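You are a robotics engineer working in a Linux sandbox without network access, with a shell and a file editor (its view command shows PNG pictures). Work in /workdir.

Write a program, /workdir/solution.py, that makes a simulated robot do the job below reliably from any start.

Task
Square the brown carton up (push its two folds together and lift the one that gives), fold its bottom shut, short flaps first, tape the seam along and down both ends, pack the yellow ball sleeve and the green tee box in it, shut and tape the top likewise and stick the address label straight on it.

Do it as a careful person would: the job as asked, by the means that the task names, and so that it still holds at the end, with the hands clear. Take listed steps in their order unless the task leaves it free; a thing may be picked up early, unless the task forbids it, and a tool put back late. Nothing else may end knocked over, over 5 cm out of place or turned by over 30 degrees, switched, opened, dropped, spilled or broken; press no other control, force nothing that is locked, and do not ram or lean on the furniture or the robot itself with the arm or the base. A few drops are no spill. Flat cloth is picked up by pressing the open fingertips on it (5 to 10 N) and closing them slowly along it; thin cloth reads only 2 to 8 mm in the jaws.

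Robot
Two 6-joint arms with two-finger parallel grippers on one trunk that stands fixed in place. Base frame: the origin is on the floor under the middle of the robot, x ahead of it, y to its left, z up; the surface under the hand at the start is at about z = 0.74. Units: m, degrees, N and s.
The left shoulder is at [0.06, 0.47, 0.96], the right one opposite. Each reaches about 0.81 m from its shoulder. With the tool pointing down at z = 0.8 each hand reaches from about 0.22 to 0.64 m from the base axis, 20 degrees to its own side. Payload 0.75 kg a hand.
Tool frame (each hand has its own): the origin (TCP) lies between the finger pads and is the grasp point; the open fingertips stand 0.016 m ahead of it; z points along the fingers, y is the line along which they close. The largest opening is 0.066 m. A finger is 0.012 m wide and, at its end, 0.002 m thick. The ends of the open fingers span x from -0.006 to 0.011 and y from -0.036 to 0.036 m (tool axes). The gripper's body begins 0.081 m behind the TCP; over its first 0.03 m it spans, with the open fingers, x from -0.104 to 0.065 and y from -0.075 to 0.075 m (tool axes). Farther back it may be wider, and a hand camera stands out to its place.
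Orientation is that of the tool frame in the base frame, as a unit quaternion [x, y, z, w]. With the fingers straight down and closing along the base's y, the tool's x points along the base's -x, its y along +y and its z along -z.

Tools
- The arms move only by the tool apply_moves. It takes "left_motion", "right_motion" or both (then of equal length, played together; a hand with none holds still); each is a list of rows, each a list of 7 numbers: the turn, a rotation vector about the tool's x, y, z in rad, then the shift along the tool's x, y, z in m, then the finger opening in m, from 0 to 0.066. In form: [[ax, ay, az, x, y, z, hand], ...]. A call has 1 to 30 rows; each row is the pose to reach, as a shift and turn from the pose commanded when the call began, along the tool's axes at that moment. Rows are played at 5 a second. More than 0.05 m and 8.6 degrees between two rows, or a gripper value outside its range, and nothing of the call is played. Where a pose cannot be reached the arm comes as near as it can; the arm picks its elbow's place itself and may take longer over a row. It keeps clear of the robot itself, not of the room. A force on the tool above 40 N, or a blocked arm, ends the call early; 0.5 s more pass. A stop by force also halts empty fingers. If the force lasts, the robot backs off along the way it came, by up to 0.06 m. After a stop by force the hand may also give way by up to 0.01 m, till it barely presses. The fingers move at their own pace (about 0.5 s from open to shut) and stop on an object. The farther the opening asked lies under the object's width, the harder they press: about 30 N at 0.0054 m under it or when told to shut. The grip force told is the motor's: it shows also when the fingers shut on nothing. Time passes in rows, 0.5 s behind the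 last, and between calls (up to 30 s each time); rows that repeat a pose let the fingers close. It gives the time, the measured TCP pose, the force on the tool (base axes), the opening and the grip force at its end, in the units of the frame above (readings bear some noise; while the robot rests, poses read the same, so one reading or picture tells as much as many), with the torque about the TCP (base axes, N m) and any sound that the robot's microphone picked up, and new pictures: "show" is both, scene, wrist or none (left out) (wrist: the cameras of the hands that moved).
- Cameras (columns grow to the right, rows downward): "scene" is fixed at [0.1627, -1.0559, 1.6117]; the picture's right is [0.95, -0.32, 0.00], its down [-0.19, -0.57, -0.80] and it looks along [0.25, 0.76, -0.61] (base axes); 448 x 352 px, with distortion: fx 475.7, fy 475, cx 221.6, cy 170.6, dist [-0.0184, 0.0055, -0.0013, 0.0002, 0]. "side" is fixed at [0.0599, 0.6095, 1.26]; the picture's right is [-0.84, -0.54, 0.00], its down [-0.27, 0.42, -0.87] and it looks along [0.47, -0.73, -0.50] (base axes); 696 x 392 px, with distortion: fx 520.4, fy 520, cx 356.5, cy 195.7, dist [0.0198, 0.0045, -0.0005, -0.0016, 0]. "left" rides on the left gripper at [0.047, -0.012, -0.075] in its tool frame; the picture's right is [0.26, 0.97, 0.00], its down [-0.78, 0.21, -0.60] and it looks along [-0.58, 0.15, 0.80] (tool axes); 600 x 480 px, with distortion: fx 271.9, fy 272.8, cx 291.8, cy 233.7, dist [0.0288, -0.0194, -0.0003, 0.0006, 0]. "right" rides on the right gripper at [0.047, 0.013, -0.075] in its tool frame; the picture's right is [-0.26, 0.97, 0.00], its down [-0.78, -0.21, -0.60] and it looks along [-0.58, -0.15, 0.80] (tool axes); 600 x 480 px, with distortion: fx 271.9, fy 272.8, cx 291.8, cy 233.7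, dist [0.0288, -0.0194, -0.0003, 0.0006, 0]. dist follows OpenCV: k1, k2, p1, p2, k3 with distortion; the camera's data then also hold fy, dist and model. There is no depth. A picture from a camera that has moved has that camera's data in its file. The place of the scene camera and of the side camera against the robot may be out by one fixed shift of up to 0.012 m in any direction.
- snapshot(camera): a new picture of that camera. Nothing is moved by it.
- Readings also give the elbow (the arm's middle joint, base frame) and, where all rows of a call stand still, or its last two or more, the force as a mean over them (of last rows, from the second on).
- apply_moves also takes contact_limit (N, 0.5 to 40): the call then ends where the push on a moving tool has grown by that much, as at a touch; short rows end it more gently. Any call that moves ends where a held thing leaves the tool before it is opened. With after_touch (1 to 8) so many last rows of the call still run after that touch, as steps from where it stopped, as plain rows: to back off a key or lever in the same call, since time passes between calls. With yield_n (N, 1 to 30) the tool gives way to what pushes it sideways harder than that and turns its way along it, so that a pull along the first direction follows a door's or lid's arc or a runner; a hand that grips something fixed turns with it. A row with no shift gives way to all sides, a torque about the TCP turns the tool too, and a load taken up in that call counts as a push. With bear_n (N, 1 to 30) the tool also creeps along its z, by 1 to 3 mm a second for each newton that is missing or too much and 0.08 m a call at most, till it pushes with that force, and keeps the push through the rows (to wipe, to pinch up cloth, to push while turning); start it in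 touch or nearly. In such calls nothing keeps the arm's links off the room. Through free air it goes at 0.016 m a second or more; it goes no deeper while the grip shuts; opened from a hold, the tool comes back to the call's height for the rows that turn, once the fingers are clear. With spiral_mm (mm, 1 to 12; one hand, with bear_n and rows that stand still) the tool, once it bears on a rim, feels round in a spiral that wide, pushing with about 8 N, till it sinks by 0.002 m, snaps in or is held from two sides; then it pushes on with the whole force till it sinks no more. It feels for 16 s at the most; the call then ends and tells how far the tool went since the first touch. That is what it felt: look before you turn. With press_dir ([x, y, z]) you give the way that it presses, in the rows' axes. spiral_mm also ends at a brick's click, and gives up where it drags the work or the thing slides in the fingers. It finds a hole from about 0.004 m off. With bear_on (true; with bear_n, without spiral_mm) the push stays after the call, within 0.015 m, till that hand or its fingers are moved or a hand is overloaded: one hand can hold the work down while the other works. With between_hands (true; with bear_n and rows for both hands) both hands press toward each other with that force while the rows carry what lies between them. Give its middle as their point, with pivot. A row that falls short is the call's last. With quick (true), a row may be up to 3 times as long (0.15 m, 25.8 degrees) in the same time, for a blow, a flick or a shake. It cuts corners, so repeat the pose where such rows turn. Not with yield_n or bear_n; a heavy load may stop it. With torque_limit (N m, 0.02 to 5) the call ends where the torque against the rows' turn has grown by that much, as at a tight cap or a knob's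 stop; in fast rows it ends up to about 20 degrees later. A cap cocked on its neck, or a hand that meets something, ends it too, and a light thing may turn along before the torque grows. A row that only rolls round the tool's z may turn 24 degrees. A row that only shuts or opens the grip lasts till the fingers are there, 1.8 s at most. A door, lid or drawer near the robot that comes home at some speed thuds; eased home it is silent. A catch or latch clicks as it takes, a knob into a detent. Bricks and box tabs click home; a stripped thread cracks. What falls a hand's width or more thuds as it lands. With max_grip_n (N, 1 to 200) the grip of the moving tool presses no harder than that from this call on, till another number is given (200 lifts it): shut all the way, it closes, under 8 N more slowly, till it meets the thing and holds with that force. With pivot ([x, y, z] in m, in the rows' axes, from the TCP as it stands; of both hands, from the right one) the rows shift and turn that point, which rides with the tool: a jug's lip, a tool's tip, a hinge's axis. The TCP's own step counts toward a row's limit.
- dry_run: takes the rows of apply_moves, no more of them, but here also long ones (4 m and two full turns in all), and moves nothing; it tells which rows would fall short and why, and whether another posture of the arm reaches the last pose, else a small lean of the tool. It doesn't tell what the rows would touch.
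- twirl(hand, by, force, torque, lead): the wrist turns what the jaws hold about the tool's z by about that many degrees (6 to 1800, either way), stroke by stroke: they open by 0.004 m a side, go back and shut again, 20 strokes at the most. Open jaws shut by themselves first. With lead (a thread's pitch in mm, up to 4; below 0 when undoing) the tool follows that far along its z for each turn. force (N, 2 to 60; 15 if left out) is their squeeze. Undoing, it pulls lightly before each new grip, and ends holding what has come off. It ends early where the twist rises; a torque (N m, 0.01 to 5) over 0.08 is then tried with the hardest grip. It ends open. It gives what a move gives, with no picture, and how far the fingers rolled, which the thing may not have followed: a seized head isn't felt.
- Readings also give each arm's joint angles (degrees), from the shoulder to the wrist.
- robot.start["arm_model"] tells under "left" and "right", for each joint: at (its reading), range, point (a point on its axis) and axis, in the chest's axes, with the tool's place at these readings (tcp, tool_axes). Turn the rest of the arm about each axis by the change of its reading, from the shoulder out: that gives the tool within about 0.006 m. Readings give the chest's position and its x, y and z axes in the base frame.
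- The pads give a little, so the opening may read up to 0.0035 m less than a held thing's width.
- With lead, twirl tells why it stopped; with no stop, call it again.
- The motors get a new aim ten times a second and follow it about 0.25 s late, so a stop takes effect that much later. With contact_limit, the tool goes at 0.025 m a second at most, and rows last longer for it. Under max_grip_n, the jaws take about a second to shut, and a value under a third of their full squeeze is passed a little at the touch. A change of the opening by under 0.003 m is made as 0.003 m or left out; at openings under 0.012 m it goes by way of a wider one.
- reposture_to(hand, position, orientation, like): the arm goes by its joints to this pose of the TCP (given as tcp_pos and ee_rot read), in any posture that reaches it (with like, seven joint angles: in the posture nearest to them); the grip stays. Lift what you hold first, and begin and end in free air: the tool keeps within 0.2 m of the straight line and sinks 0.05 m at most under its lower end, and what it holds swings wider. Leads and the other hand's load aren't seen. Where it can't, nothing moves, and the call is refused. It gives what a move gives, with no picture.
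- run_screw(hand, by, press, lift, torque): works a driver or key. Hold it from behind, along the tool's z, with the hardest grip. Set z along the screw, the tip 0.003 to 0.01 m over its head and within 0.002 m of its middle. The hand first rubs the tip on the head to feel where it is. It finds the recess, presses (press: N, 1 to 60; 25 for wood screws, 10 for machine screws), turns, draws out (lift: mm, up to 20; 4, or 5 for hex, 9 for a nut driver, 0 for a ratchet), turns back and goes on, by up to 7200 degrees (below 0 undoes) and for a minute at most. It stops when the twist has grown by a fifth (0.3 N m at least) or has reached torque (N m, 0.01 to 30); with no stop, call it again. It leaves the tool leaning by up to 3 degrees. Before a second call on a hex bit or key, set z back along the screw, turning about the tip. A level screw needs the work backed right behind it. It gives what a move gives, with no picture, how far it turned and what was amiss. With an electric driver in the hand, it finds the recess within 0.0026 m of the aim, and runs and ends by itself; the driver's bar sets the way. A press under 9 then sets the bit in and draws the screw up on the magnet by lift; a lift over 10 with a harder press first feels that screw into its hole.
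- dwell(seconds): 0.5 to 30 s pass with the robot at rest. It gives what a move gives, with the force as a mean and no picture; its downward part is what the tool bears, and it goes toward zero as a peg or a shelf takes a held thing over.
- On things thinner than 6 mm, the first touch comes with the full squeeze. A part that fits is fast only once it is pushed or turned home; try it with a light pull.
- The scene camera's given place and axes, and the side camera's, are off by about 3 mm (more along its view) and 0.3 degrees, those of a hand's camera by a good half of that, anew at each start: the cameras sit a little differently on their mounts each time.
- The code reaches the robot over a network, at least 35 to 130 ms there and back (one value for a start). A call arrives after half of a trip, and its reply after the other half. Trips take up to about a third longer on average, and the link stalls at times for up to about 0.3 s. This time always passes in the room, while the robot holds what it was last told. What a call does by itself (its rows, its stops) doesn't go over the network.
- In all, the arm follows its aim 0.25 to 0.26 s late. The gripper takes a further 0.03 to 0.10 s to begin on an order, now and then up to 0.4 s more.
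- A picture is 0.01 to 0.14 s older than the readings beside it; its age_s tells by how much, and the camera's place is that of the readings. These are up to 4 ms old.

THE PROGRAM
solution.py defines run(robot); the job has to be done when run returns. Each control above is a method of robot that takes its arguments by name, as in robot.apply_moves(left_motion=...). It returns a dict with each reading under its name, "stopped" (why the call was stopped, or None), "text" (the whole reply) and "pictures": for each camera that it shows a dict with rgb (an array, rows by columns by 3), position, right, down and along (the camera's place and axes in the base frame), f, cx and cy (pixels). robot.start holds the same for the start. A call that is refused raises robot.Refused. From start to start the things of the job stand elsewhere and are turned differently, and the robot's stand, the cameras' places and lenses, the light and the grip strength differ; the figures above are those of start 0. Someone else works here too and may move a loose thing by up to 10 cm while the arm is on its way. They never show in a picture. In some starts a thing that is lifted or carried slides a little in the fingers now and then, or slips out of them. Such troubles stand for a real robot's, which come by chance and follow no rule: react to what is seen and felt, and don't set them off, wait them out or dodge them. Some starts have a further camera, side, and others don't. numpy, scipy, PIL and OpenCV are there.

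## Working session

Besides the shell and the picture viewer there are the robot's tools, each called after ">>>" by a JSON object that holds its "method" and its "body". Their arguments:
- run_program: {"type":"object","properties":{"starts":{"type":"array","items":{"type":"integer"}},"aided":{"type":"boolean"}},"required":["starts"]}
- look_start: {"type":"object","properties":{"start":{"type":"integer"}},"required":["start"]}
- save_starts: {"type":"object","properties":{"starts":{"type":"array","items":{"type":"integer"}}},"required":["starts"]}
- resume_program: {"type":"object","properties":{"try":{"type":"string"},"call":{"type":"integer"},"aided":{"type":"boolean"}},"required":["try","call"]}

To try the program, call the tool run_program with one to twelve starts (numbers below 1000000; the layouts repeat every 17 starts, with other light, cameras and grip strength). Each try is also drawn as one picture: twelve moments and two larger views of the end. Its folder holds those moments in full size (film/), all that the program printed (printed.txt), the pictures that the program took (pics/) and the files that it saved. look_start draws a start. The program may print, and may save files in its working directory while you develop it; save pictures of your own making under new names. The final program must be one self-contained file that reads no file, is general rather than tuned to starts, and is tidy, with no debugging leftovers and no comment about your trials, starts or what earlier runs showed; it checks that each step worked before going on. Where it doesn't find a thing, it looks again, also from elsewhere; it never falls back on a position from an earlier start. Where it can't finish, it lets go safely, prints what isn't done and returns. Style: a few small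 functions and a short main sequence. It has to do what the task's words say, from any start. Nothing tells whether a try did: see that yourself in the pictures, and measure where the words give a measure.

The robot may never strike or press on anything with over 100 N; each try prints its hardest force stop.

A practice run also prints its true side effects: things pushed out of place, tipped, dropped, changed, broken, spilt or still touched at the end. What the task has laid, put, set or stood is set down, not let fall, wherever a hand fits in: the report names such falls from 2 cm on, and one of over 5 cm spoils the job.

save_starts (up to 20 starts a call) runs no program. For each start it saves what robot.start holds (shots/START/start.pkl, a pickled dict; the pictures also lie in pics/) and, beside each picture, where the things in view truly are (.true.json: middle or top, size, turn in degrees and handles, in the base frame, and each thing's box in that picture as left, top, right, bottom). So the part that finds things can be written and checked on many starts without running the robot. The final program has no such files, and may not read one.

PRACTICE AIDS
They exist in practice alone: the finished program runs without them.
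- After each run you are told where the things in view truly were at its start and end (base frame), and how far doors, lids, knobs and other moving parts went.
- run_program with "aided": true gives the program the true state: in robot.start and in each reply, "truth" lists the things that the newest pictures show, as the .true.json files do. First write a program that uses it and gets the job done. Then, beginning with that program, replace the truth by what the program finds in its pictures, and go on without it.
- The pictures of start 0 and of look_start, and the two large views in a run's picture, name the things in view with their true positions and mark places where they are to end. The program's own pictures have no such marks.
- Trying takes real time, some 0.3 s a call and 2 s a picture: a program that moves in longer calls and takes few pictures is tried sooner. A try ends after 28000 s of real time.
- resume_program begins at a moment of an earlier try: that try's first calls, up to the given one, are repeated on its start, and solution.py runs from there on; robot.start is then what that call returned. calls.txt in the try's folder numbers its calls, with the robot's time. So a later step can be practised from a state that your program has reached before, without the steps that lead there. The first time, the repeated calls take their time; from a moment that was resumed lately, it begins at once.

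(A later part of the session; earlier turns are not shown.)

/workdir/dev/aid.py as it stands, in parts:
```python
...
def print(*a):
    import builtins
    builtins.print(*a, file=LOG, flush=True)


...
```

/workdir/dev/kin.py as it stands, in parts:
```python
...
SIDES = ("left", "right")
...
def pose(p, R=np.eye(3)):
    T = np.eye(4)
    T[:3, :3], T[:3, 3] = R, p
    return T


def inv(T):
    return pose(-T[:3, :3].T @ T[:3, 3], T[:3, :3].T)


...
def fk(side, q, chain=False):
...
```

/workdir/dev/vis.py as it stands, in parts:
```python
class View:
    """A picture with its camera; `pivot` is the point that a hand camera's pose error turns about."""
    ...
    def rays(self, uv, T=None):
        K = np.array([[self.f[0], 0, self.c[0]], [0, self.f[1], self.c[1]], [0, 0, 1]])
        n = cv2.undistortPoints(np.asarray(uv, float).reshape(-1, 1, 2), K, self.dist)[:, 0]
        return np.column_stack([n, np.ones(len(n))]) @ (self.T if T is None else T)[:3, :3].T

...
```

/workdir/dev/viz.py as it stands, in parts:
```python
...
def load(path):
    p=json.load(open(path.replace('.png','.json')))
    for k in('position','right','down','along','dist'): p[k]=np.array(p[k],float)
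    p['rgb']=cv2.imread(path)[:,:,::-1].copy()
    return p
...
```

```bash
cd /workdir/dev; cat gun.py pack.py label.py; sed -n '/^def run/,$p' ../runs/070_start13/solution.py; cat mock.py e3.py build.sh
```

```text
def aimed(side, target, z, x, distance):
    """The tool pose, with these axes, that has the target in the upper middle of its camera's picture."""
    R = axes(z, x=x)
    ray = R @ CAM[side][:3, :3] @ unit([0, -0.42, 1])
    return pose(target - distance * ray - R @ CAM[side][:3, 3], R)


ROLLER, ROLLER_R = np.array([0.1415, -0.0505, 0]), 0.012
GUN = [block([-0.153, -0.027, -0.016], [-0.033, -0.007, 0.016]), block([-0.016, -0.043, -0.029], [0.09, 0.063, 0.029]),
       block([0.09, -0.063, -0.029], [0.154, -0.02, 0.029])]


def take_gun(r, G):
    """Take the gun by the front of its handle, so that the handle's end comes to bear on the hand."""
    arm, grip = r.right, tool(np.array([-0.046, -0.017, -0.016]), tilt(X, 34), x=-X)
    r.world["gun"] = carried(G, GUN)
    r.world.pop("red tape gun", None)
    arm.begin(lambda: [moved(G @ grip, 0.07 * Z), G @ grip], margin=0.002)
    arm.jaws(0.045); arm.move(G @ grip, step=0.01)
    arm.jaws(0); rep(arm)
    arm.load, arm.cargo = 0.45, carried(inv(grip), GUN)
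    del r.world["gun"]
    arm.shift(0.12 * Z, step=0.01)
    return grip


def rolling(box, grip, x, z, lean=0.0):
    """The tool's pose with the roller's axis x along the seam and z above the carton's top."""
    R = rot(Y, lean) @ axes(Y, x=-Z)
    return box.T @ pose(np.array([x, 0, HEIGHT / 2 + CARD + z]) - R @ ROLLER, R) @ grip


def tgrip(r, tag=""):
    if type(r.robot).__name__ == "R": return tool(np.array([-0.046, -0.017, -0.016]), tilt(X, 37), x=-X)
    """The tool's pose in the gun's frame, from the truth."""
    t = truth(r, "red tape gun"); T = r.right.tcp
    c, h = np.array(t["centre"]), np.array(t["handles"][0])
    d = unit(c - h); y0 = -T[:3, 1] * TSIGN
    y = unit(y0 - d * (y0 @ d)); n = np.cross(d, y)
    R = rot(n, -np.degrees(np.arctan2(17, 93))) @ np.column_stack([d, y, n])
    G = pose(c, R); g = inv(G) @ T
    print(tag, "roller", (at(G, ROLLER) * 1000).round(0), "grip", (g[:3, 3] * 1000).round(0), "z", g[:3, 2].round(2), "F", r.right.force.round(0),
          "M", np.round(r.right.reading("ft_torque"), 2), "w", r.right.width, "err", ((T - r.right.aim)[:3, 3] * 1000).round(0), truth(r, "brown carton")["centre"], [l for l in r.last["text"].splitlines() if "heard" in l])
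    return g


def put_gun(r, G, grip):
    arm = r.right
    r.world.pop("gun", None)
    arm.begin(lambda: [moved(G @ grip, 0.1 * Z), G @ grip])
    arm.move(moved(G @ grip, 0.012 * Z)); r.picture("scene"); print(truth(r, "red tape gun"))
    arm.load = 0.0
    arm.move(moved(G @ grip, 0.002 * Z), step=0.003); rep(arm)
    arm.jaws(0.045); arm.cargo = []
    arm.shift(0.08 * Z); r.picture("scene"); print(truth(r, "red tape gun"))
    r.world["gun"] = carried(G, GUN)


def peek(arm, target, zs, distance=0.16):
    make = lambda z, k: [aimed(arm.side, target, zs[z], k * Z + 0.01 * X, distance)]
    arm.begin(make, product(range(len(zs)), (1, -1)))
    return arm.look()


TSIGN = -1


def tape_strip(r, box, grip, start=-0.045, end=0.03):
    """Roll tape up the right end wall, over its edge and along the seam to beyond the middle, and cut it."""
    arm, wall, ahead = r.right, -LENGTH / 2 - CARD - ROLLER_R, box.T[:3, 0]

    def hand(x, z, lean=0.0, press=0.0):
        T = rolling(box, grip, x, z, lean)
        return pose(T[:3, 3], rot(box.T[:3, 1], -press) @ T[:3, :3])

    def go(tag, *T, step=0.005):
        arm.move(*T, step=step); r.picture("scene"); tgrip(r, tag)

    arm.begin(lambda: [hand(wall - 0.04, 0.02), hand(wall, start, 8), hand(wall, start, 8, 18), hand(wall, 0.012), hand(end, 0.012), hand(end, 0.11, -25)])
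    r.picture("scene"); grip = tgrip(r)
    arm.move(hand(wall - 0.02, start, 8))
    arm.push = 4 * ahead
    for press in (8, 11, 14, 17, 20):
        go("press %d" % press, hand(wall, start, 8, press))
        if r.heard("rip"):
            break
    go("up", hand(wall, start, 8, press + 2), hand(wall, 0.002, 8, press + 2), step=0.003)
    arm.push = np.zeros(3)
    go("corner", hand(wall - 0.003, 0.004, 8, 0), hand(wall, 0.026, 4))
    grip = tgrip(r)
    arm.move(hand(wall + 0.024, 0.024), hand(wall + 0.024, 0.016), step=0.005)
    off = arm.press(-9 * Z, hand(wall + 0.024, 0.012)); r.picture("scene"); tgrip(r, "top %.1f" % (off[2] * 1000))
    go("roll", moved(hand(-0.04, 0.012), off), step=0.008)
    go("roll", moved(hand(end, 0.012), off), step=0.008)
    arm.push = np.zeros(3)
    go("cut", hand(end, 0.04), hand(end, 0.11, -25), step=0.01)
    return tgrip(r)


def hold_shut(r, box):
    """The left hand presses on both long flaps."""
    arm = r.left
    hand = lambda lean, k, z: box.T @ tool(np.array([0.065, 0, HEIGHT / 2 + CARD + z]), tilt(-X, lean), y=k * Y)
    o = arm.begin(lambda *o: [hand(*o, 0.04), hand(*o, 0.0)], product((30, 40, 45), (1, -1)), penalty=lambda lean, k: 1 - lean / 100)
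    arm.jaws(OPEN); arm.move(hand(*o, 0.008))
    arm.push = -14 * Z
    arm.move(*[hand(*o, 0.003)] * 3); rep(arm)


def lift_off(arm):
    arm.push = np.zeros(3)
    arm.shift(0.015 * Z, step=0.005)
    arm.move(arm.aim @ pose(-0.04 * Z))


def on_wall(T, side, roll, lean, k, out=0.0, height=0.0):
    """The open fingertips against the middle of a wall of the carton at T."""
    R = rot(Y, roll) @ rot(X, -lean)
    tip = np.array([0, -CARD - out - 0.007 * abs(np.sin(np.radians(lean))), height])
    return Carton(T).wall(side) @ tool(tip, R @ Y, y=k * R @ X)


def at_corner(T, out, roll, lean, k, off=0.0):
    """The open fingertips astride an upright edge of the carton at T; `out` is the level way out of that corner."""
    R = rot(out, roll) @ axes(tilt(-out, 90 - lean), y=k * np.cross(Z, out))
    corner = np.sign(out) * [LENGTH / 2 + CARD, WIDTH / 2 + CARD, 0]
    inward = OPEN / 2 * np.cos(np.radians(roll)) - 0.007 * np.sin(np.radians(lean))
    return T @ tool(corner + (off - inward) * out + (HEIGHT / 2 - 0.016 - OPEN / 2 * abs(R[2, 1])) * Z, R[:, 2], y=R[:, 1])


def carry(r, box, path, holds, options, force, penalty=lambda *option: 0.0):
    """Squeeze the carton between the hands and lead it along the path; a hold gives a hand's pose at a step of it."""
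    hands = []
    for arm, hold in zip(r.arms, holds):
        o = arm.begin(lambda *o: [hold(0, *o, 0.05), *[hold(i, *o) for i in range(len(path))], hold(-1, *o, 0.05)], options,
                      boxes=arm.obstacles(["carton"]), penalty=penalty)
        arm.jaws(OPEN)
        hands.append(lambda i, off=0.0, hold=hold, o=o: hold(i, *o, off))
    r.both([hand(0, 0.004) for hand in hands], step=0.01)
    for i in [0, *range(len(path))]:
        r.right.push = force * unit((hands[0](i) @ pose(0.016 * Z) - hands[1](i) @ pose(0.016 * Z))[:3, 3] * [1, 1, 0])
        r.left.push = -r.right.push
        r.both([hand(i) for hand in hands], step=0.012, turn=4); look(r, "carry"); rep(r.left); rep(r.right)
    r.left.push = r.right.push = np.zeros(3)
    r.both([hand(-1, 0.006) for hand in hands], step=0.003)
    r.both([hand(-1, 0.05) for hand in hands], step=0.01); look(r, "let go")
    box.T = path[-1]
    r.world["carton"] = box.boxes()
    for arm in r.arms:
        arm.travel(HOME)


def turn(r, box, station, by):
    """Turn the shut carton on the table, holding it by two opposite corners."""
    goal = pose([*station, box.T[2, 3]], rot(Z, by) @ box.T[:3, :3])
    path = [blend(box.T, goal, s) for s in np.linspace(0, 1, int(abs(by) / 25) + 2)]
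    out = max(map(heading, (45, 135, 225, 315)), key=lambda d: blend(box.T, goal, 0.5)[1, :3] @ d)
    holds = [lambda i, *o, d=d: at_corner(path[i], d, *o) for d in (out, -out)]
    carry(r, box, path, holds, list(product((-30, -15, 0, 15, 30), (35, 50, 62), (1, -1))), 6.0,
          lambda roll, lean, k: abs(roll) / 200 + abs(lean - 45) / 100)


def flip(r, box, station):
    """Turn the carton over, about its seam."""
    high = lambda a: pose([*station, 0.925], rot(Y, a) @ rot(Z, 90))
    turns = np.linspace(0, 180, 7)
    path = [box.T, *map(high, turns), pose([*station, TABLE + HEIGHT / 2 + CARD + 0.003], high(180)[:3, :3])]
    leans = 11 * np.r_[1, np.cos(np.radians(turns)), -1]
    holds = [lambda i, k, off=0.0, side=side: on_wall(path[i], side, 0, leans[i], k, off, -0.008) for side in (0, 1)]
    carry(r, box, path, holds, [(1,), (-1,)], 10.0)


SLEEVE, TEES = np.array([0.135, 0.046, 0.046]), np.array([0.095, 0.05, 0.03])
FLOOR = -0.045


def tthing(r, name):
    r.picture("scene"); t = truth(r, name)
    return pose(t["centre"], rot(Z, t["yaw"]))


def pack(r, arm, box, name, size, x, roll, incline):
    """Lay one of the goods across the carton's floor. The hand only fits in leaning, with its fingers near the far wall."""
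    grip = tool(np.array([size[0] / 2 - 0.016, 0, size[2] / 2 - 0.016]), tilt(X, 32 - incline), x=-X)
    T = tthing(r, name)
    r.world.pop(name)
    lying = lambda k: T @ pose(0 * Z, rot(Z, k)) @ grip
    k, = arm.begin(lambda k: [moved(lying(k), 0.07 * Z), lying(k)], [(0,), (180,)])
    arm.jaws(OPEN); arm.move(lying(k), step=0.012)
    arm.jaws(0, max_grip_n=15); rep(arm)
    arm.cargo = carried(inv(grip), [(np.eye(4), size / 2)])
    arm.shift(0.08 * Z, step=0.015); r.picture("side"); print(truth(r, name))

    def inside(x, z, yaw=0.0, roll=0.0, y=-0.052):
        R = rot(Z, yaw) @ rot(Y, -roll) @ axes(Z, x=-Y) @ rot(Y, -incline)
        tip = rot(Z, yaw) @ [0, y, 0] + [x, 0, FLOOR + z]
        return box.T @ pose(tip, R) @ pose(0 * Z, grip[:3, :3]) @ pose(-0.016 * Z)

    way = lambda yaw: [inside(0, 0.25, yaw), inside(0, 0.175, yaw), inside(0, 0.165), inside(x, 0.1, 0, roll), inside(x, 0.05, 0, roll)]
    yaw, = arm.begin(way, [(50,), (-50,)])
    for T in way(yaw)[1:]:
        arm.move(T, step=0.015)
    r.picture(arm.side)
    print(arm.touch(-0.025 * Z, 7)); rep(arm); r.picture("side"); r.picture("scene"); r.picture(arm.side); print(truth(r, name), truth(r, "brown carton")["centre"])
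    print("tip over floor", at(inv(box.T), at(arm.tcp, 0.016 * Z))[2] - FLOOR)
    arm.jaws(size[1] + 0.008, max_grip_n=200); arm.cargo = []
    r.picture(arm.side); print(truth(r, name))
    arm.move(inside(x, 0.1, 0, roll), inside(0, 0.15), inside(0, 0.15) @ pose(-0.06 * Z), step=0.015)


LABEL = np.array([0.095, 0.06])


def on_label(sway, pitch, k, depth=0.015):
    """The tool's pose in the label's frame (x from its free end to its far end), the jaws over the free end."""
    R = rot(Y, pitch) @ rot(Z, -sway)
    return tool(np.array([depth - LABEL[0] / 2, 0.018 * np.sin(np.radians(sway)), 0]), R @ X, y=k * R @ Z)


def slide(r, box, d):
    arm = r.right
    hand = lambda T, lean, k, z: T @ tool(np.array([-0.03, 0, HEIGHT / 2 + CARD + z]), tilt(X, lean), y=k * Y)
    goal = moved(box.T, d)
    o = arm.begin(lambda *o: [hand(box.T, *o, 0.04), hand(box.T, *o, 0), hand(goal, *o, 0)], product((0, 10), (1, -1)))
    arm.jaws(OPEN); arm.move(hand(box.T, *o, 0.008))
    off = arm.press(-7 * Z, hand(box.T, *o, 0.002)); rep(arm)
    arm.push = -7 * Z + 3 * unit(d)
    arm.move(moved(hand(goal, *o, 0.002), off), step=0.01); rep(arm)
    lift_off(arm); arm.travel(HOME)
def run(robot):
    r = Rig(robot); known(r, 13)
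    le, ri = r.arms
    ri.repose(ri.goal); le.repose(le.goal)
    box = tstand(r); r.world.pop("address label", None)
    G = on_label(20, 15, -1)
    le.cargo = carried(inv(G) @ pose(-0.015 * Z), [(np.eye(4), np.array([0.048, 0.03, 0.02]))])
    slide(r, box, 0.08 * Y); box.T = moved(box.T, 0.08 * Y); box = again(r, box); r.world.pop('address label', None)
    P = box.T @ pose([0, 0.039, HEIGHT / 2 + CARD], rot(Z, 180))
    held = np.array([0.015 - LABEL[0] / 2, 0, 0])
    def hand(z, pitch=8.0):
        back = 0.08 - np.sqrt(0.08 ** 2 - min(z, 0.04) ** 2)
        return P @ pose(held + [back, 0, z], rot(Y, pitch)) @ pose(-held) @ G
    le.begin(lambda: [hand(0.09), hand(0.004)])
    for z in (0.06, 0.045, 0.035, 0.02, 0.01, 0.005):
        le.move(hand(z), step=0.005); tl(r, z, P, ("side", "left") if z in (0.035, 0.005) else ("side",))
    le.cargo = []
    pad = lambda lean, k, x, z: P @ tool(np.array([x, 0, z]), tilt(-X, lean), y=k * Y)
    o = ri.begin(lambda *o: [pad(*o, 0.03, 0.05), pad(*o, 0.03, 0), pad(*o, -0.045, 0)], product((25, 35), (1, -1)))
    ri.jaws(0.024); ri.move(pad(*o, 0.03, 0.01))
    off = ri.press(-6 * Z, pad(*o, 0.03, 0.003)); tl(r, "pressed", P); rep(ri)
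    ri.move(moved(pad(*o, 0.015, 0.003), off), step=0.005); tl(r, "wiped", P); rep(ri)
    le.move(moved(le.aim, 0.004 * Z), moved(le.aim, 0.004 * Z), grip=0.008); tl(r, "open", P, ("side", "left"))
    le.shift(-0.03 * P[:3, 0], step=0.004); tl(r, "back", P, ("side", "left"))
    le.shift(-0.05 * P[:3, 0] + 0.05 * Z); tl(r, "away", P, ("side", "left"))
    ri.move(moved(pad(*o, -0.045, 0.003), off), step=0.005); tl(r, "wiped", P); rep(ri)
    lift_off(ri); tl(r, "done", P, ("side", "right", "left"))
    ri.travel(HOME); le.travel(HOME); tl(r, "home", P, ("side", "scene"))
"""Kinematics-only stand-in: python3 mock.py <start.pkl>; runs ../solution.py to catch errors."""
import sys, pickle, copy, os, numpy as np
from scipy.spatial.transform import Rotation as Rot
src = open('/workdir/solution.py').read()
st = eval(open(sys.argv[1] + '/begin.txt').read()); st['pictures'] = pickle.load(open('/workdir/shots/13/start.pkl', 'rb'))['pictures']
os.makedirs('/tmp/mock', exist_ok=True); os.chdir('/tmp/mock')
G = {}; exec(compile(src, 'solution.py', 'exec'), G)
class R:
    mock = True
    class Refused(Exception): pass
    def __init__(s): s.start = st; s.s = dict(st); s.s['stopped'] = None; s.s['text'] = ''; s.n = 0
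    def T(s, h): return G['pose'](s.s[h + '_tcp_pos'], Rot.from_quat(s.s[h + '_ee_rot']).as_matrix())
    def put(s, h, T, near):
        q = G['ik'](h, T, np.radians(np.delete(near, 2)))
        if q is None: print('MOCK: unreachable', h, T[:3, 3]); return
        s.s[h + '_tcp_pos'] = T[:3, 3].tolist(); s.s[h + '_ee_rot'] = Rot.from_matrix(T[:3, :3]).as_quat().tolist(); s.s[h + '_joint angles'] = np.insert(np.degrees(q), 2, 0).tolist()
    def out(s, dt): s.s['time'] += dt; s.n += 1; return dict(s.s)
    def apply_moves(s, **k):
        for h in ('left', 'right'):
            if h + '_motion' in k:
                T0 = s.T(h); n = len(k[h + '_motion'])
                for w in k[h + '_motion']:
                    s.put(h, T0 @ G['pose'](w[3:6], Rot.from_rotvec(w[:3]).as_matrix()), s.s[h + '_joint angles']); s.s[h + '_width'] = max(w[6], 0.003)
        return s.out(0.5 + n / 5)
    def reposture_to(s, hand, position, orientation, like): s.put(hand, G['pose'](position, Rot.from_quat(orientation).as_matrix()), like); return s.out(2)
    def snapshot(s, camera): return dict(pictures={camera: st['pictures'].get(camera) or next(iter(st['pictures'].values()), None)}, truth=st.get('truth'))
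    def dwell(s, seconds): return s.out(seconds)
r = R()
try: G['run'](r); print('MOCK ok', r.n, 'calls', round(r.s['time'] - st['time']), 's')
except Exception:
    import traceback; print(''.join(traceback.format_exc().splitlines(True)[-9:])); print(''.join(open('log.txt').readlines()[-4:]))


SURVEY = {"left": [[0, 4, 77, 20, 105, 7], [10, 12, 112, 86, 57, 0], [60, -16, 146, 36, -27, 126], [70, 15, 69, -20, 62, 86], [56, 48, 37, -30, 56, -64], [70, 31, 48, -25, 76, -122], [58, 12, 84, -21, 68, -93]],
          "right": [[-9, -13, 98, -13, 77, -114], [-11, 2, 95, 37, 72, -60], [68, -35, 139, -57, 59, -25], [90, 16, 87, -64, 95, -88], [53, 46, 42, -51, 88, -56], [71, 20, 72, -34, 69, -149], [48, -12, 109, -22, 63, -133]]}


def run(robot):
    import pickle
    r = Rig(robot)
    r.world["things"] = [block([0.2, -1, 0.7], [1, 1, 0.83]), block([0.66, -0.6, 0.7], [1, 0.3, 1.02])]
    out, tr = [], []
    state = lambda: {k: v for k, v in r.last.items() if k.startswith(SIDES)}
    def snap(c):
        p = r.picture(c); out.append((c, dict(p), state(), r.shot.get("truth")))
    for arm in r.arms: arm.travel(HOME)
    for arm in r.arms:
        for q in SURVEY[arm.side]:
            arm.travel(np.radians(q)); snap(arm.side)
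        arm.travel(HOME)
    for c in robot.start["pictures"]: snap(c)
    pickle.dump((robot.start["truth"], out), open("cal.pkl", "wb"))
#!/bin/bash
cd /workdir/dev; cat kin.py vis.py mot.py box.py aid.py "$@" > ../solution.py; python3 -m py_compile ../solution.py
```

```bash
cd /workdir; mkdir -p new; cat mont.py; cat > dev/c0.py <<'EOF'
import pickle, cv2, numpy as np, sys
tr, out = pickle.load(open(f'/workdir/runs/071_start{sys.argv[1]}/cal.pkl','rb'))
ims=[cv2.resize(np.asarray(p['rgb']),(400,320)) for c,p,s,t in out]
while len(ims)%5: ims.append(np.zeros_like(ims[0]))
cv2.imwrite('/workdir/v/a.png', cv2.cvtColor(np.vstack([np.hstack(ims[i:i+5]) for i in range(0,len(ims),5)]),cv2.COLOR_RGB2BGR))
print([c for c,p,s,t in out]); print(out[0][1].keys(), out[0][2].keys())
for t in tr: print(t)
EOF
python3 dev/c0.py 13
```

```text
import sys, cv2, numpy as np
def mont(files, out, cols=4, scale=1.0):
    ims=[cv2.imread(f) for f in files]
    ims=[cv2.resize(i,None,fx=scale,fy=scale,interpolation=cv2.INTER_CUBIC if scale>1 else cv2.INTER_AREA) for i in ims]
    h=max(i.shape[0] for i in ims); w=max(i.shape[1] for i in ims)
    rows=(len(ims)+cols-1)//cols
    M=np.zeros((rows*h,cols*w,3),np.uint8)
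    for k,i in enumerate(ims):
        r,c=divmod(k,cols)
        M[r*h:r*h+i.shape[0],c*w:c*w+i.shape[1]]=i
        cv2.putText(M,'/'.join(files[k].split('/')[-3:])[-30:],(c*w+3,r*h+14),0,0.45,(0,0,255),1)
    cv2.imwrite(out,M)
if __name__=='__main__':
    mont(sys.argv[4:],sys.argv[1],int(sys.argv[2]),float(sys.argv[3]))
['left', 'left', 'left', 'left', 'left', 'left', 'left', 'right', 'right', 'right', 'right', 'right', 'right', 'right', 'scene', 'right', 'left', 'side']
dict_keys(['position', 'right', 'down', 'along', 'f', 'cx', 'cy', 'fy', 'dist', 'model', 'age_s', 'rgb']) dict_keys(['left_tcp_pos', 'left_ee_rot', 'left_wrist_force', 'left_ft_torque', 'left_width', 'left_grip_force', 'left_joint angles', 'left_elbow', 'right_tcp_pos', 'right_ee_rot', 'right_wrist_force', 'right_ft_torque', 'right_width', 'right_grip_force', 'right_joint angles', 'right_elbow'])
{'name': 'brown carton', 'centre': [0.48, -0.225, 0.742], 'size': [0.21, 0.101, 0.004], 'yaw': -90.0, 'tilt': 0, 'foot_top_z': [0.74, 0.743]}
{'name': 'yellow ball sleeve', 'centre': [0.494, 0.112, 0.763], 'size': [0.135, 0.046, 0.046], 'yaw': -171.0, 'tilt': 0, 'foot_top_z': [0.74, 0.786]}
{'name': 'brown carton inside', 'top': [0.435, -0.225, 0.818], 'size': [0.198, 0.138], 'yaw': -90.0}
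{'name': 'green tee box', 'centre': [0.455, -0.009, 0.755], 'size': [0.095, 0.05, 0.03], 'yaw': 73.0, 'tilt': 0, 'foot_top_z': [0.74, 0.77]}
{'name': 'address label', 'centre': [0.601, 0.03, 0.815], 'size': [0.06, 0.095, 0.0], 'yaw': -90.0, 'tilt': 0, 'foot_top_z': [0.814, 0.816]}
{'name': 'brown carton back bottom flap', 'centre': [0.391, -0.375, 0.751], 'handles': [[0.361, -0.409, 0.751]], 'moves': 'turns', 'axis': [0.0, -1.0, 0.0], 'pivot': [0.429, -0.375, 0.751], 'now': 0.0, 'shut_open': [90.0, 0.0]}
{'name': 'brown carton front bottom flap', 'centre': [0.391, -0.225, 0.742], 'handles': [[0.361, -0.191, 0.742]], 'moves': 'turns', 'axis': [0.0, 1.0, 0.0], 'pivot': [0.429, -0.225, 0.742], 'now': 0.0, 'shut_open': [90.0, 0.0]}
{'name': 'brown carton left bottom flap', 'centre': [0.395, -0.195, 0.748], 'handles': [[0.365, -0.219, 0.749]], 'moves': 'turns', 'axis': [0.0, -1.0, 0.03], 'pivot': [0.433, -0.195, 0.748], 'now': 0.0, 'shut_open': [90.0, 0.0]}
{'name': 'brown carton right bottom flap', 'centre': [0.395, -0.405, 0.744], 'handles': [[0.365, -0.381, 0.744]], 'moves': 'turns', 'axis': [0.0, 1.0, -0.03], 'pivot': [0.433, -0.405, 0.744], 'now': -0.0, 'shut_open': [90.0, 0.0]}
{'name': 'brown carton back wall', 'centre': [0.48, -0.375, 0.751], 'moves': 'turns', 'axis': [-1.0, 0.0, 0.0], 'pivot': [0.48, -0.48, 0.749], 'now': 178.0, 'shut_open': [90.0, 0.0]}
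{'name': 'brown carton left wall', 'centre': [0.48, -0.195, 0.748], 'moves': 'turns', 'axis': [-1.0, 0.0, 0.0], 'pivot': [0.48, -0.27, 0.749], 'now': 2.0, 'shut_open': [90.0, 0.0]}
{'name': 'brown carton right wall', 'centre': [0.48, -0.405, 0.744], 'moves': 'turns', 'axis': [-1.0, 0.0, 0.0], 'pivot': [0.48, -0.33, 0.743], 'now': 2.0, 'shut_open': [90.0, 0.0]}
{'name': 'brown carton back top flap', 'centre': [0.569, -0.375, 0.751], 'handles': [[0.599, -0.375, 0.751]], 'moves': 'turns', 'axis': [0.0, 1.0, 0.0], 'pivot': [0.531, -0.375, 0.751], 'now': 0.0, 'shut_open': [90.0, 0.0]}
{'name': 'brown carton left top flap', 'centre': [0.565, -0.195, 0.748], 'handles': [[0.595, -0.195, 0.748]], 'moves': 'turns', 'axis': [0.0, 1.0, -0.03], 'pivot': [0.527, -0.195, 0.748], 'now': 0.0, 'shut_open': [90.0, 0.0]}
{'name': 'brown carton front top flap', 'centre': [0.569, -0.225, 0.742], 'handles': [[0.599, -0.225, 0.742]], 'moves': 'turns', 'axis': [0.0, -1.0, 0.0], 'pivot': [0.531, -0.225, 0.742], 'now': 0.0, 'shut_open': [90.0, 0.0]}
{'name': 'brown carton right top flap', 'centre': [0.565, -0.405, 0.744], 'handles': [[0.595, -0.405, 0.744]], 'moves': 'turns', 'axis': [0.0, -1.0, 0.03], 'pivot': [0.527, -0.405, 0.744], 'now': -0.0, 'shut_open': [90.0, 0.0]}
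```

View /workdir/v/a.png

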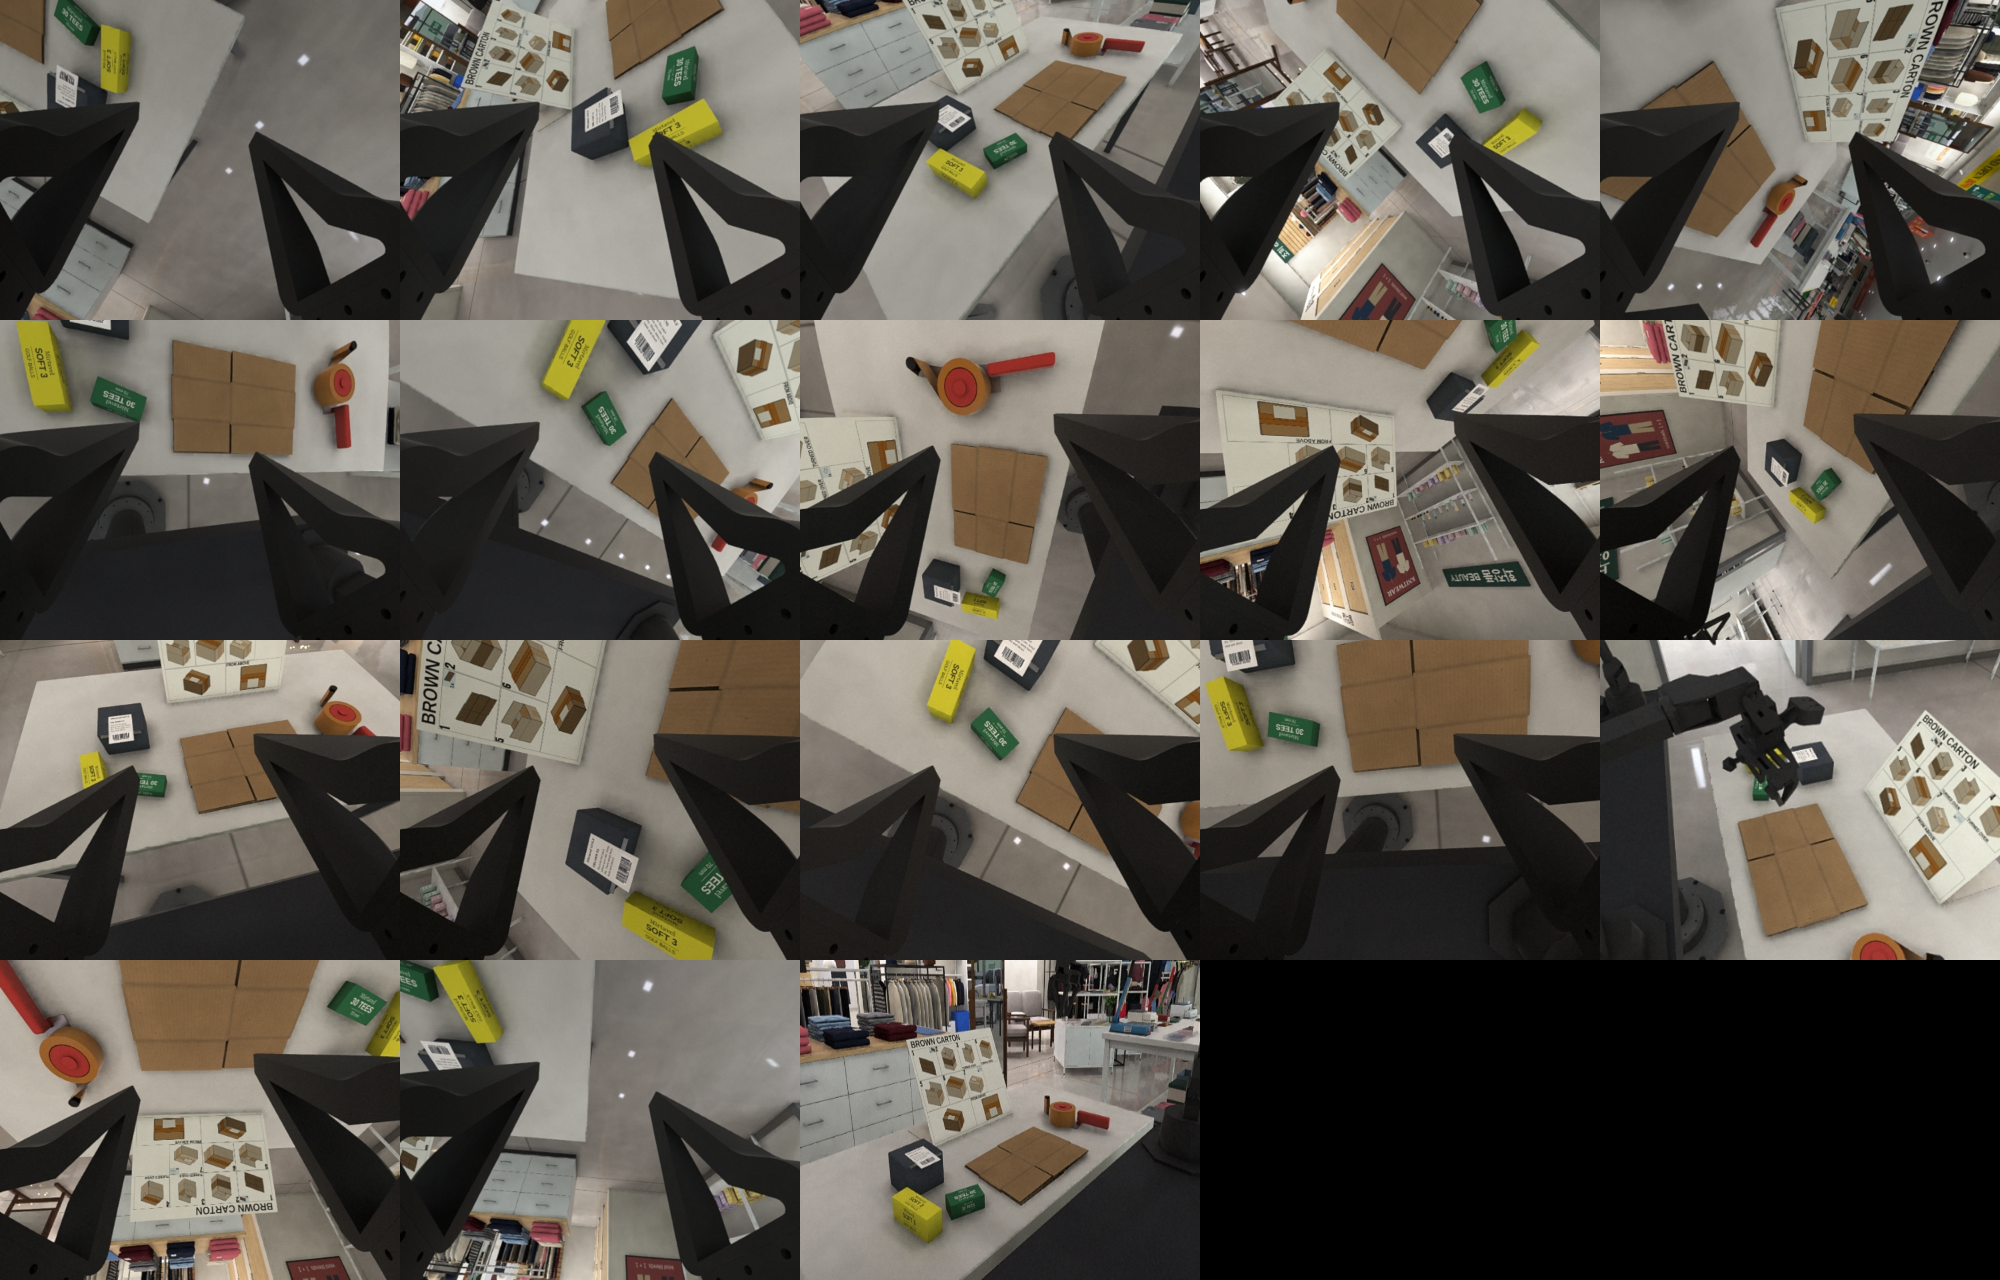

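```bash
cd /workdir/dev; cat > c1.py <<'EOF'
import pickle, sys, time
exec(open('kin.py').read()+open('vis.py').read()+open('mot.py').read())
from itertools import combinations
np.set_printoptions(suppress=True, linewidth=200, precision=2)
def load(n):
    tr, out = pickle.load(open(f'/workdir/runs/071_start{n}/cal.pkl','rb'))
    shots=[]
    for c,p,s,t in out:
        if c in SIDES:
            read=pose(s[c+'_tcp_pos'],Rot.from_quat(s[c+'_ee_rot']).as_matrix())
            v=View(p,read,s[c+'_width']); v.side=c; v.q=np.radians(np.delete(s[c+'_joint angles'],2)); v.lens=inv(fk(c,v.q))@v.T
        else: v=View(p); v.side=c
        shots.append(v)
    return tr, shots
def features(v):
    g=cv2.cvtColor(v.rgb,cv2.COLOR_RGB2GRAY)
    kp,d=cv2.SIFT_create(contrastThreshold=0.02).detectAndCompute(g,v.free)
    d=np.sqrt(d/d.sum(1,keepdims=True))
    r=v.rays([k.pt for k in kp],np.eye(4))
    return r/np.linalg.norm(r,axis=1)[:,None], d
def cams(views,x):
    out=[]
    for v in views:
        e=x[12*(v.side=='right'):][:12]
        out.append(fk(v.side,v.q+e[:6])@v.lens@pose(e[9:],Rot.from_rotvec(e[6:9]).as_matrix()))
    return np.array(out)
def calibrate(views):
    t=time.time()
    F=[features(v) for v in views]
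    I,J,A,B=[],[],[],[]
    for i,j in combinations(range(len(views)),2):
        S=F[i][1]@F[j][1].T
        best=S.argmax(1); two=np.partition(S,-2,axis=1)[:,-2:]
        ok=(S.argmax(0)[best]==np.arange(len(S)))&(1-two[:,1]<0.8**2*(1-two[:,0]))
        I+=[i]*ok.sum(); J+=[j]*ok.sum(); A.append(F[i][0][ok]); B.append(F[j][0][best[ok]])
    I,J,A,B=np.array(I),np.array(J),np.vstack(A),np.vstack(B)
    print(len(I),'matches',time.time()-t, [len(f[0]) for f in F])
    def miss(x):
        C=cams(views,x)
        a,b=np.einsum('nij,nj->ni',C[I,:3,:3],A),np.einsum('nij,nj->ni',C[J,:3,:3],B)
        t=C[J,:3,3]-C[I,:3,3]
        ta,tb=np.cross(t,a),np.cross(t,b)
        return 270*(ta*b).sum(1)/np.sqrt((ta**2+tb**2).sum(1))
    spread=np.tile(np.r_[[0.045]*6,[0.003]*3,[0.0017]*3],2)
    x=np.zeros(24)
    for scale in (40,30,20,14,10,7,5,3,2,1.5,1,1,1,1):
        e=miss(x)
        Jm=np.column_stack([(miss(x+1e-3*spread*u)-e)/1e-3 for u in np.eye(24)])
        w=1/scale**2/(1+(e/scale)**2)**2
        H=Jm.T@(w[:,None]*Jm)+np.eye(24)
        x=x-spread*np.linalg.solve(H,Jm.T@(w*e)+x/spread)
    e=miss(x); sd=np.sqrt(np.diag(np.linalg.inv(H)))*spread
    print('inliers',(abs(e)<1).sum(),'med',np.median(abs(e[abs(e)<3])),time.time()-t)
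    for k in (0,12): print(np.degrees(x[k:k+6]),np.degrees(x[k+6:k+9]),x[k+9:k+12]*1000,'sd',np.degrees(sd[k:k+6]))
    return x
if __name__=='__main__':
  for n in (13,5,16,2):
    tr,shots=load(n)
    x=calibrate([v for v in shots if v.side in SIDES])
    np.save(f'/tmp/cal{n}.npy',x)
EOF
python3 c1.py
```

```text
5571 matches 1.1142284870147705 [234, 848, 738, 963, 1512, 314, 601, 360, 932, 931, 509, 735, 502, 357, 821, 512]
inliers 2883 med 0.3515552543347483 1.6298744678497314
[ 1.02  0.77 -1.38 -1.1  -2.37  4.36] [0.06 0.12 0.09] [-2.09 -0.02 -3.21] sd [0.03 0.07 0.07 0.02 0.02 0.18]
[-1.62 -0.23 -0.46  1.77  0.92 -1.71] [0.08 0.06 0.03] [ 0.39  2.78 -0.31] sd [0.04 0.05 0.04 0.01 0.04 0.18]
6359 matches 0.8090410232543945 [217, 989, 693, 977, 1479, 278, 600, 302, 973, 876, 503, 1001, 693, 283, 868, 408]
inliers 3880 med 0.2591029537028077 1.3496708869934082
[-0.41  0.18  0.46  2.09 -0.72  2.94] [ 0.04 -0.14 -0.1 ] [-2.05  0.58 -1.63] sd [0.02 0.04 0.04 0.01 0.01 0.17]
[-2.11  0.07  0.35  4.54  1.64 -2.96] [-0.19 -0.04 -0.04] [ 0.56  0.13 -3.86] sd [0.03 0.04 0.04 0.01 0.03 0.18]
4719 matches 0.7712490558624268 [238, 905, 627, 1028, 1404, 295, 462, 415, 1037, 536, 398, 510, 293, 224, 680, 390]
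inliers 2634 med 0.20862705742514598 1.237661600112915
[ 0.47  0.06  0.22 -1.41 -0.82 -0.12] [0.02 0.07 0.03] [ 1.58  0.15 -2.31] sd [0.03 0.06 0.05 0.01 0.02 0.17]
[ 0.67  0.13  0.08 -1.52 -0.98 -4.22] [-0.07 -0.05 -0.05] [-1.63 -1.2   2.36] sd [0.04 0.06 0.05 0.02 0.05 0.18]
4003 matches 0.6733531951904297 [242, 724, 658, 839, 803, 201, 289, 188, 692, 801, 471, 509, 341, 178, 389, 344]
inliers 2040 med 0.18791841957841326 1.0929045677185059
[ 0.96  0.43 -0.34 -2.05  1.47  0.76] [-0.18 -0.06 -0.07] [ 1.56  0.91 -1.77] sd [0.03 0.06 0.06 0.01 0.02 0.18]
[-0.19  0.05  0.06 -0.1   2.    0.46] [0.   0.04 0.04] [-0.61 -0.92  1.43] sd [0.05 0.06 0.05 0.02 0.04 0.18]
```

View /workdir/v/layouts.png

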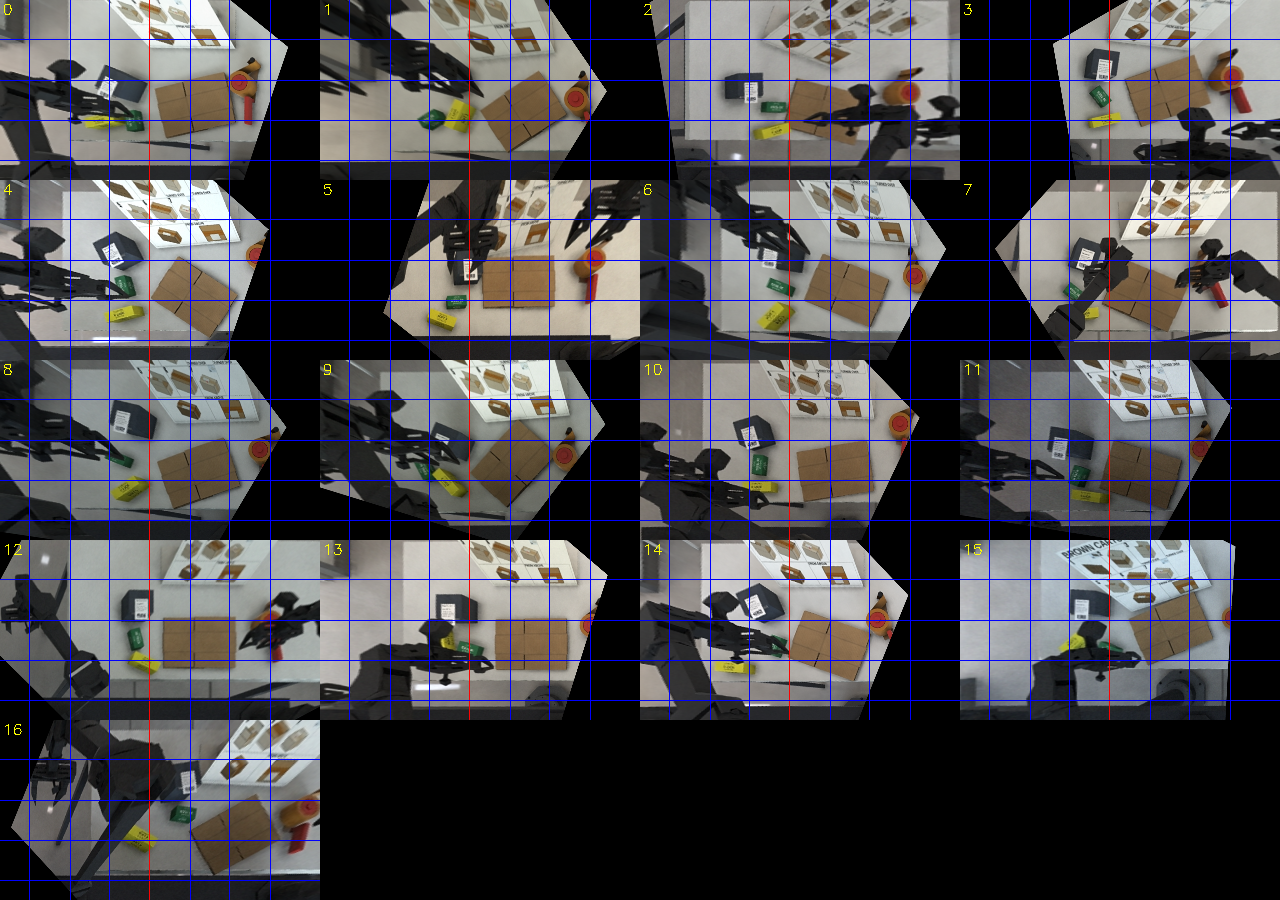

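```bash
cd /workdir; ls shots | tr '\n' ' '; cat dev/t8.py; cd dev; python3 t8.py; python3 - <<'EOF'
import pickle
tr,out=pickle.load(open('/workdir/runs/071_start13/cal.pkl','rb'))
seen={}
for c,p,s,t in out:
    for x in t: seen[x['name']]=x
for k,v in seen.items():
    if 'carton' not in k: print(v)
EOF
```

```text
0 1 10 11 12 13 14 15 16 2 3 4 5 6 7 8 9 exec(open('kin.py').read()+open('vis.py').read())
import pickle, json, glob
ims=[]
for s in range(17):
    st=pickle.load(open(f'../shots/{s}/start.pkl','rb'))
    tr={}
    for f in glob.glob(f'../shots/{s}/pics/*.true.json'):
        d=json.load(open(f)); d=d if isinstance(d,list) else d.get('things', d)
        for t in d: tr[t['name']]=t
    g=lambda n:(("%4d %4d %4d"%(tr[n]['centre'][0]*1000,tr[n]['centre'][1]*1000,tr[n]['yaw'])) if n in tr else "   -    -    -")
    print("%2d"%s,'side' if 'side' in st['pictures'] else '    ','| box',g('brown carton'),'| slv',g('yellow ball sleeve'),'| tee',g('green tee box'),'| fdr',g('label feeder'),'| lbl',g('address label'),'| gun',g('red tape gun'))
    v=View(st['pictures']['scene'])
    xs=np.arange(1.0,0.1,-0.005); ys=np.arange(0.75,-0.85,-0.005)
    P=np.stack(np.broadcast_arrays(xs[:,None],ys[None,:],0.74),-1)
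    im=sample(v.rgb,v.project(P)).copy()
    for y in np.arange(-0.6,0.7,0.2): cv2.line(im,(int((0.75-y)/0.005),0),(int((0.75-y)/0.005),180),(0,0,255) if abs(y)>.01 else (255,0,0),1)
    for x in (0.2,0.4,0.6,0.8): cv2.line(im,(0,int((1-x)/0.005)),(320,int((1-x)/0.005)),(0,0,255),1)
    cv2.putText(im,str(s),(2,14),0,0.5,(255,255,0),1); ims.append(im)
ims+= [ims[0]*0]*3
cv2.imwrite('../v/a.png',np.vstack([np.hstack(ims[i:i+4]) for i in range(0,20,4)])[...,::-1])
print([k for k in tr if 'carton' not in k], tr['address label'], tr.get('label feeder'))
 0 side | box  458 -162  -77 | slv  391  181  102 | tee  393   55    9 | fdr    -    -    - | lbl  525   99 -116 | gun    -    -    -
 1 side | box  398 -217  -58 | slv  407    9  156 | tee  398  155  121 | fdr  590   33  -75 | lbl  556   24  -75 | gun  435 -581   14
 2 side | box  462 -100 -105 | slv  345  113  105 | tee  462   95   88 | fdr  558  265  -89 | lbl  522  264  -89 | gun    -    -    -
 3 side | box  513 -203  -71 | slv  392   49  103 | tee  508   63   39 | fdr    -    -    - | lbl  613   77  -98 | gun    -    -    -
 4 side | box  461 -156 -123 | slv  330  104  106 | tee  466  112   16 | fdr    -    -    - | lbl  589   95  -63 | gun    -    -    -
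 5 side | box  482 -173  -90 | slv  285  143 -111 | tee  378   68   93 | fdr  524   19  -87 | lbl  489   18  -87 | gun    -    -    -
 6 side | box  478 -213 -112 | slv  314   39  -45 | tee  459   28   68 | fdr    -    -    - | lbl  562   -1  -99 | gun    -    -    -
 7 side | box  456 -105 -114 | slv  322  142   96 | tee  432  183   52 | fdr    -    -    - | lbl  567  150 -108 | gun    -    -    -
 8 side | box  400 -174  -71 | slv  339   72  125 | tee  491  137 -112 | fdr  659   38 -103 | lbl  624   46 -103 | gun    -    -    -
 9 side | box  431 -163  -44 | slv  385   72   43 | tee  450  198 -152 | fdr  568   51 -113 | lbl  536   65 -113 | gun    -    -    -
10 side | box  440 -148  -81 | slv  368  134   90 | tee  479  145  175 | fdr  620  148  -73 | lbl  586  138  -73 | gun    -    -    -
11 side | box  453  -85 -107 | slv  318   71   82 | tee  419  137  -20 | fdr  564  146 -100 | lbl  529  152 -100 | gun    -    -    -
12 side | box    -    -    - | slv  369   38 -115 | tee  491   74 -166 | fdr    -    -    - | lbl  601   80  -90 | gun    -    -    -
13 side | box  480 -225  -90 | slv  494  112 -171 | tee  455   -9   73 | fdr    -    -    - | lbl  601   30  -90 | gun    -    -    -
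14 side | box  502 -132 -110 | slv  363  241   85 | tee  470   51  -20 | fdr    -    -    - | lbl  628   82  -66 | gun    -    -    -
15 side | box  524 -236  -68 | slv  484  138  -47 | tee  446  -11   65 | fdr    -    -    - | lbl  628   60  -93 | gun  562 -633    0
16 side | box  383 -335  -61 | slv  389   79 -120 | tee  513 -139   81 | fdr    -    -    - | lbl  604  -99  -81 | gun    -    -    -
['yellow ball sleeve', 'green tee box', 'address label'] {'name': 'address label', 'centre': [0.604, -0.099, 0.815], 'size': [0.06, 0.095, 0.0], 'yaw': -81.0, 'tilt': 0, 'foot_top_z': [0.814, 0.816]} None
{'name': 'yellow ball sleeve', 'centre': [0.494, 0.112, 0.763], 'size': [0.135, 0.046, 0.046], 'yaw': -171.0, 'tilt': 0, 'foot_top_z': [0.74, 0.786]}
{'name': 'green tee box', 'centre': [0.455, -0.009, 0.755], 'size': [0.095, 0.05, 0.03], 'yaw': 73.0, 'tilt': 0, 'foot_top_z': [0.74, 0.77]}
{'name': 'address label', 'centre': [0.601, 0.03, 0.815], 'size': [0.06, 0.095, 0.0], 'yaw': -90.0, 'tilt': 0, 'foot_top_z': [0.814, 0.816]}
{'name': 'label feeder', 'centre': [0.636, 0.03, 0.777], 'size': [0.12, 0.118, 0.075], 'yaw': -90.0, 'tilt': 0, 'foot_top_z': [0.74, 0.815]}
{'name': 'red tape gun', 'centre': [0.524, -0.626, 0.769], 'size': [0.307, 0.125, 0.058], 'yaw': 10.0, 'tilt': 0, 'foot_top_z': [0.74, 0.798], 'handles': [[0.435, -0.659, 0.769]]}
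```

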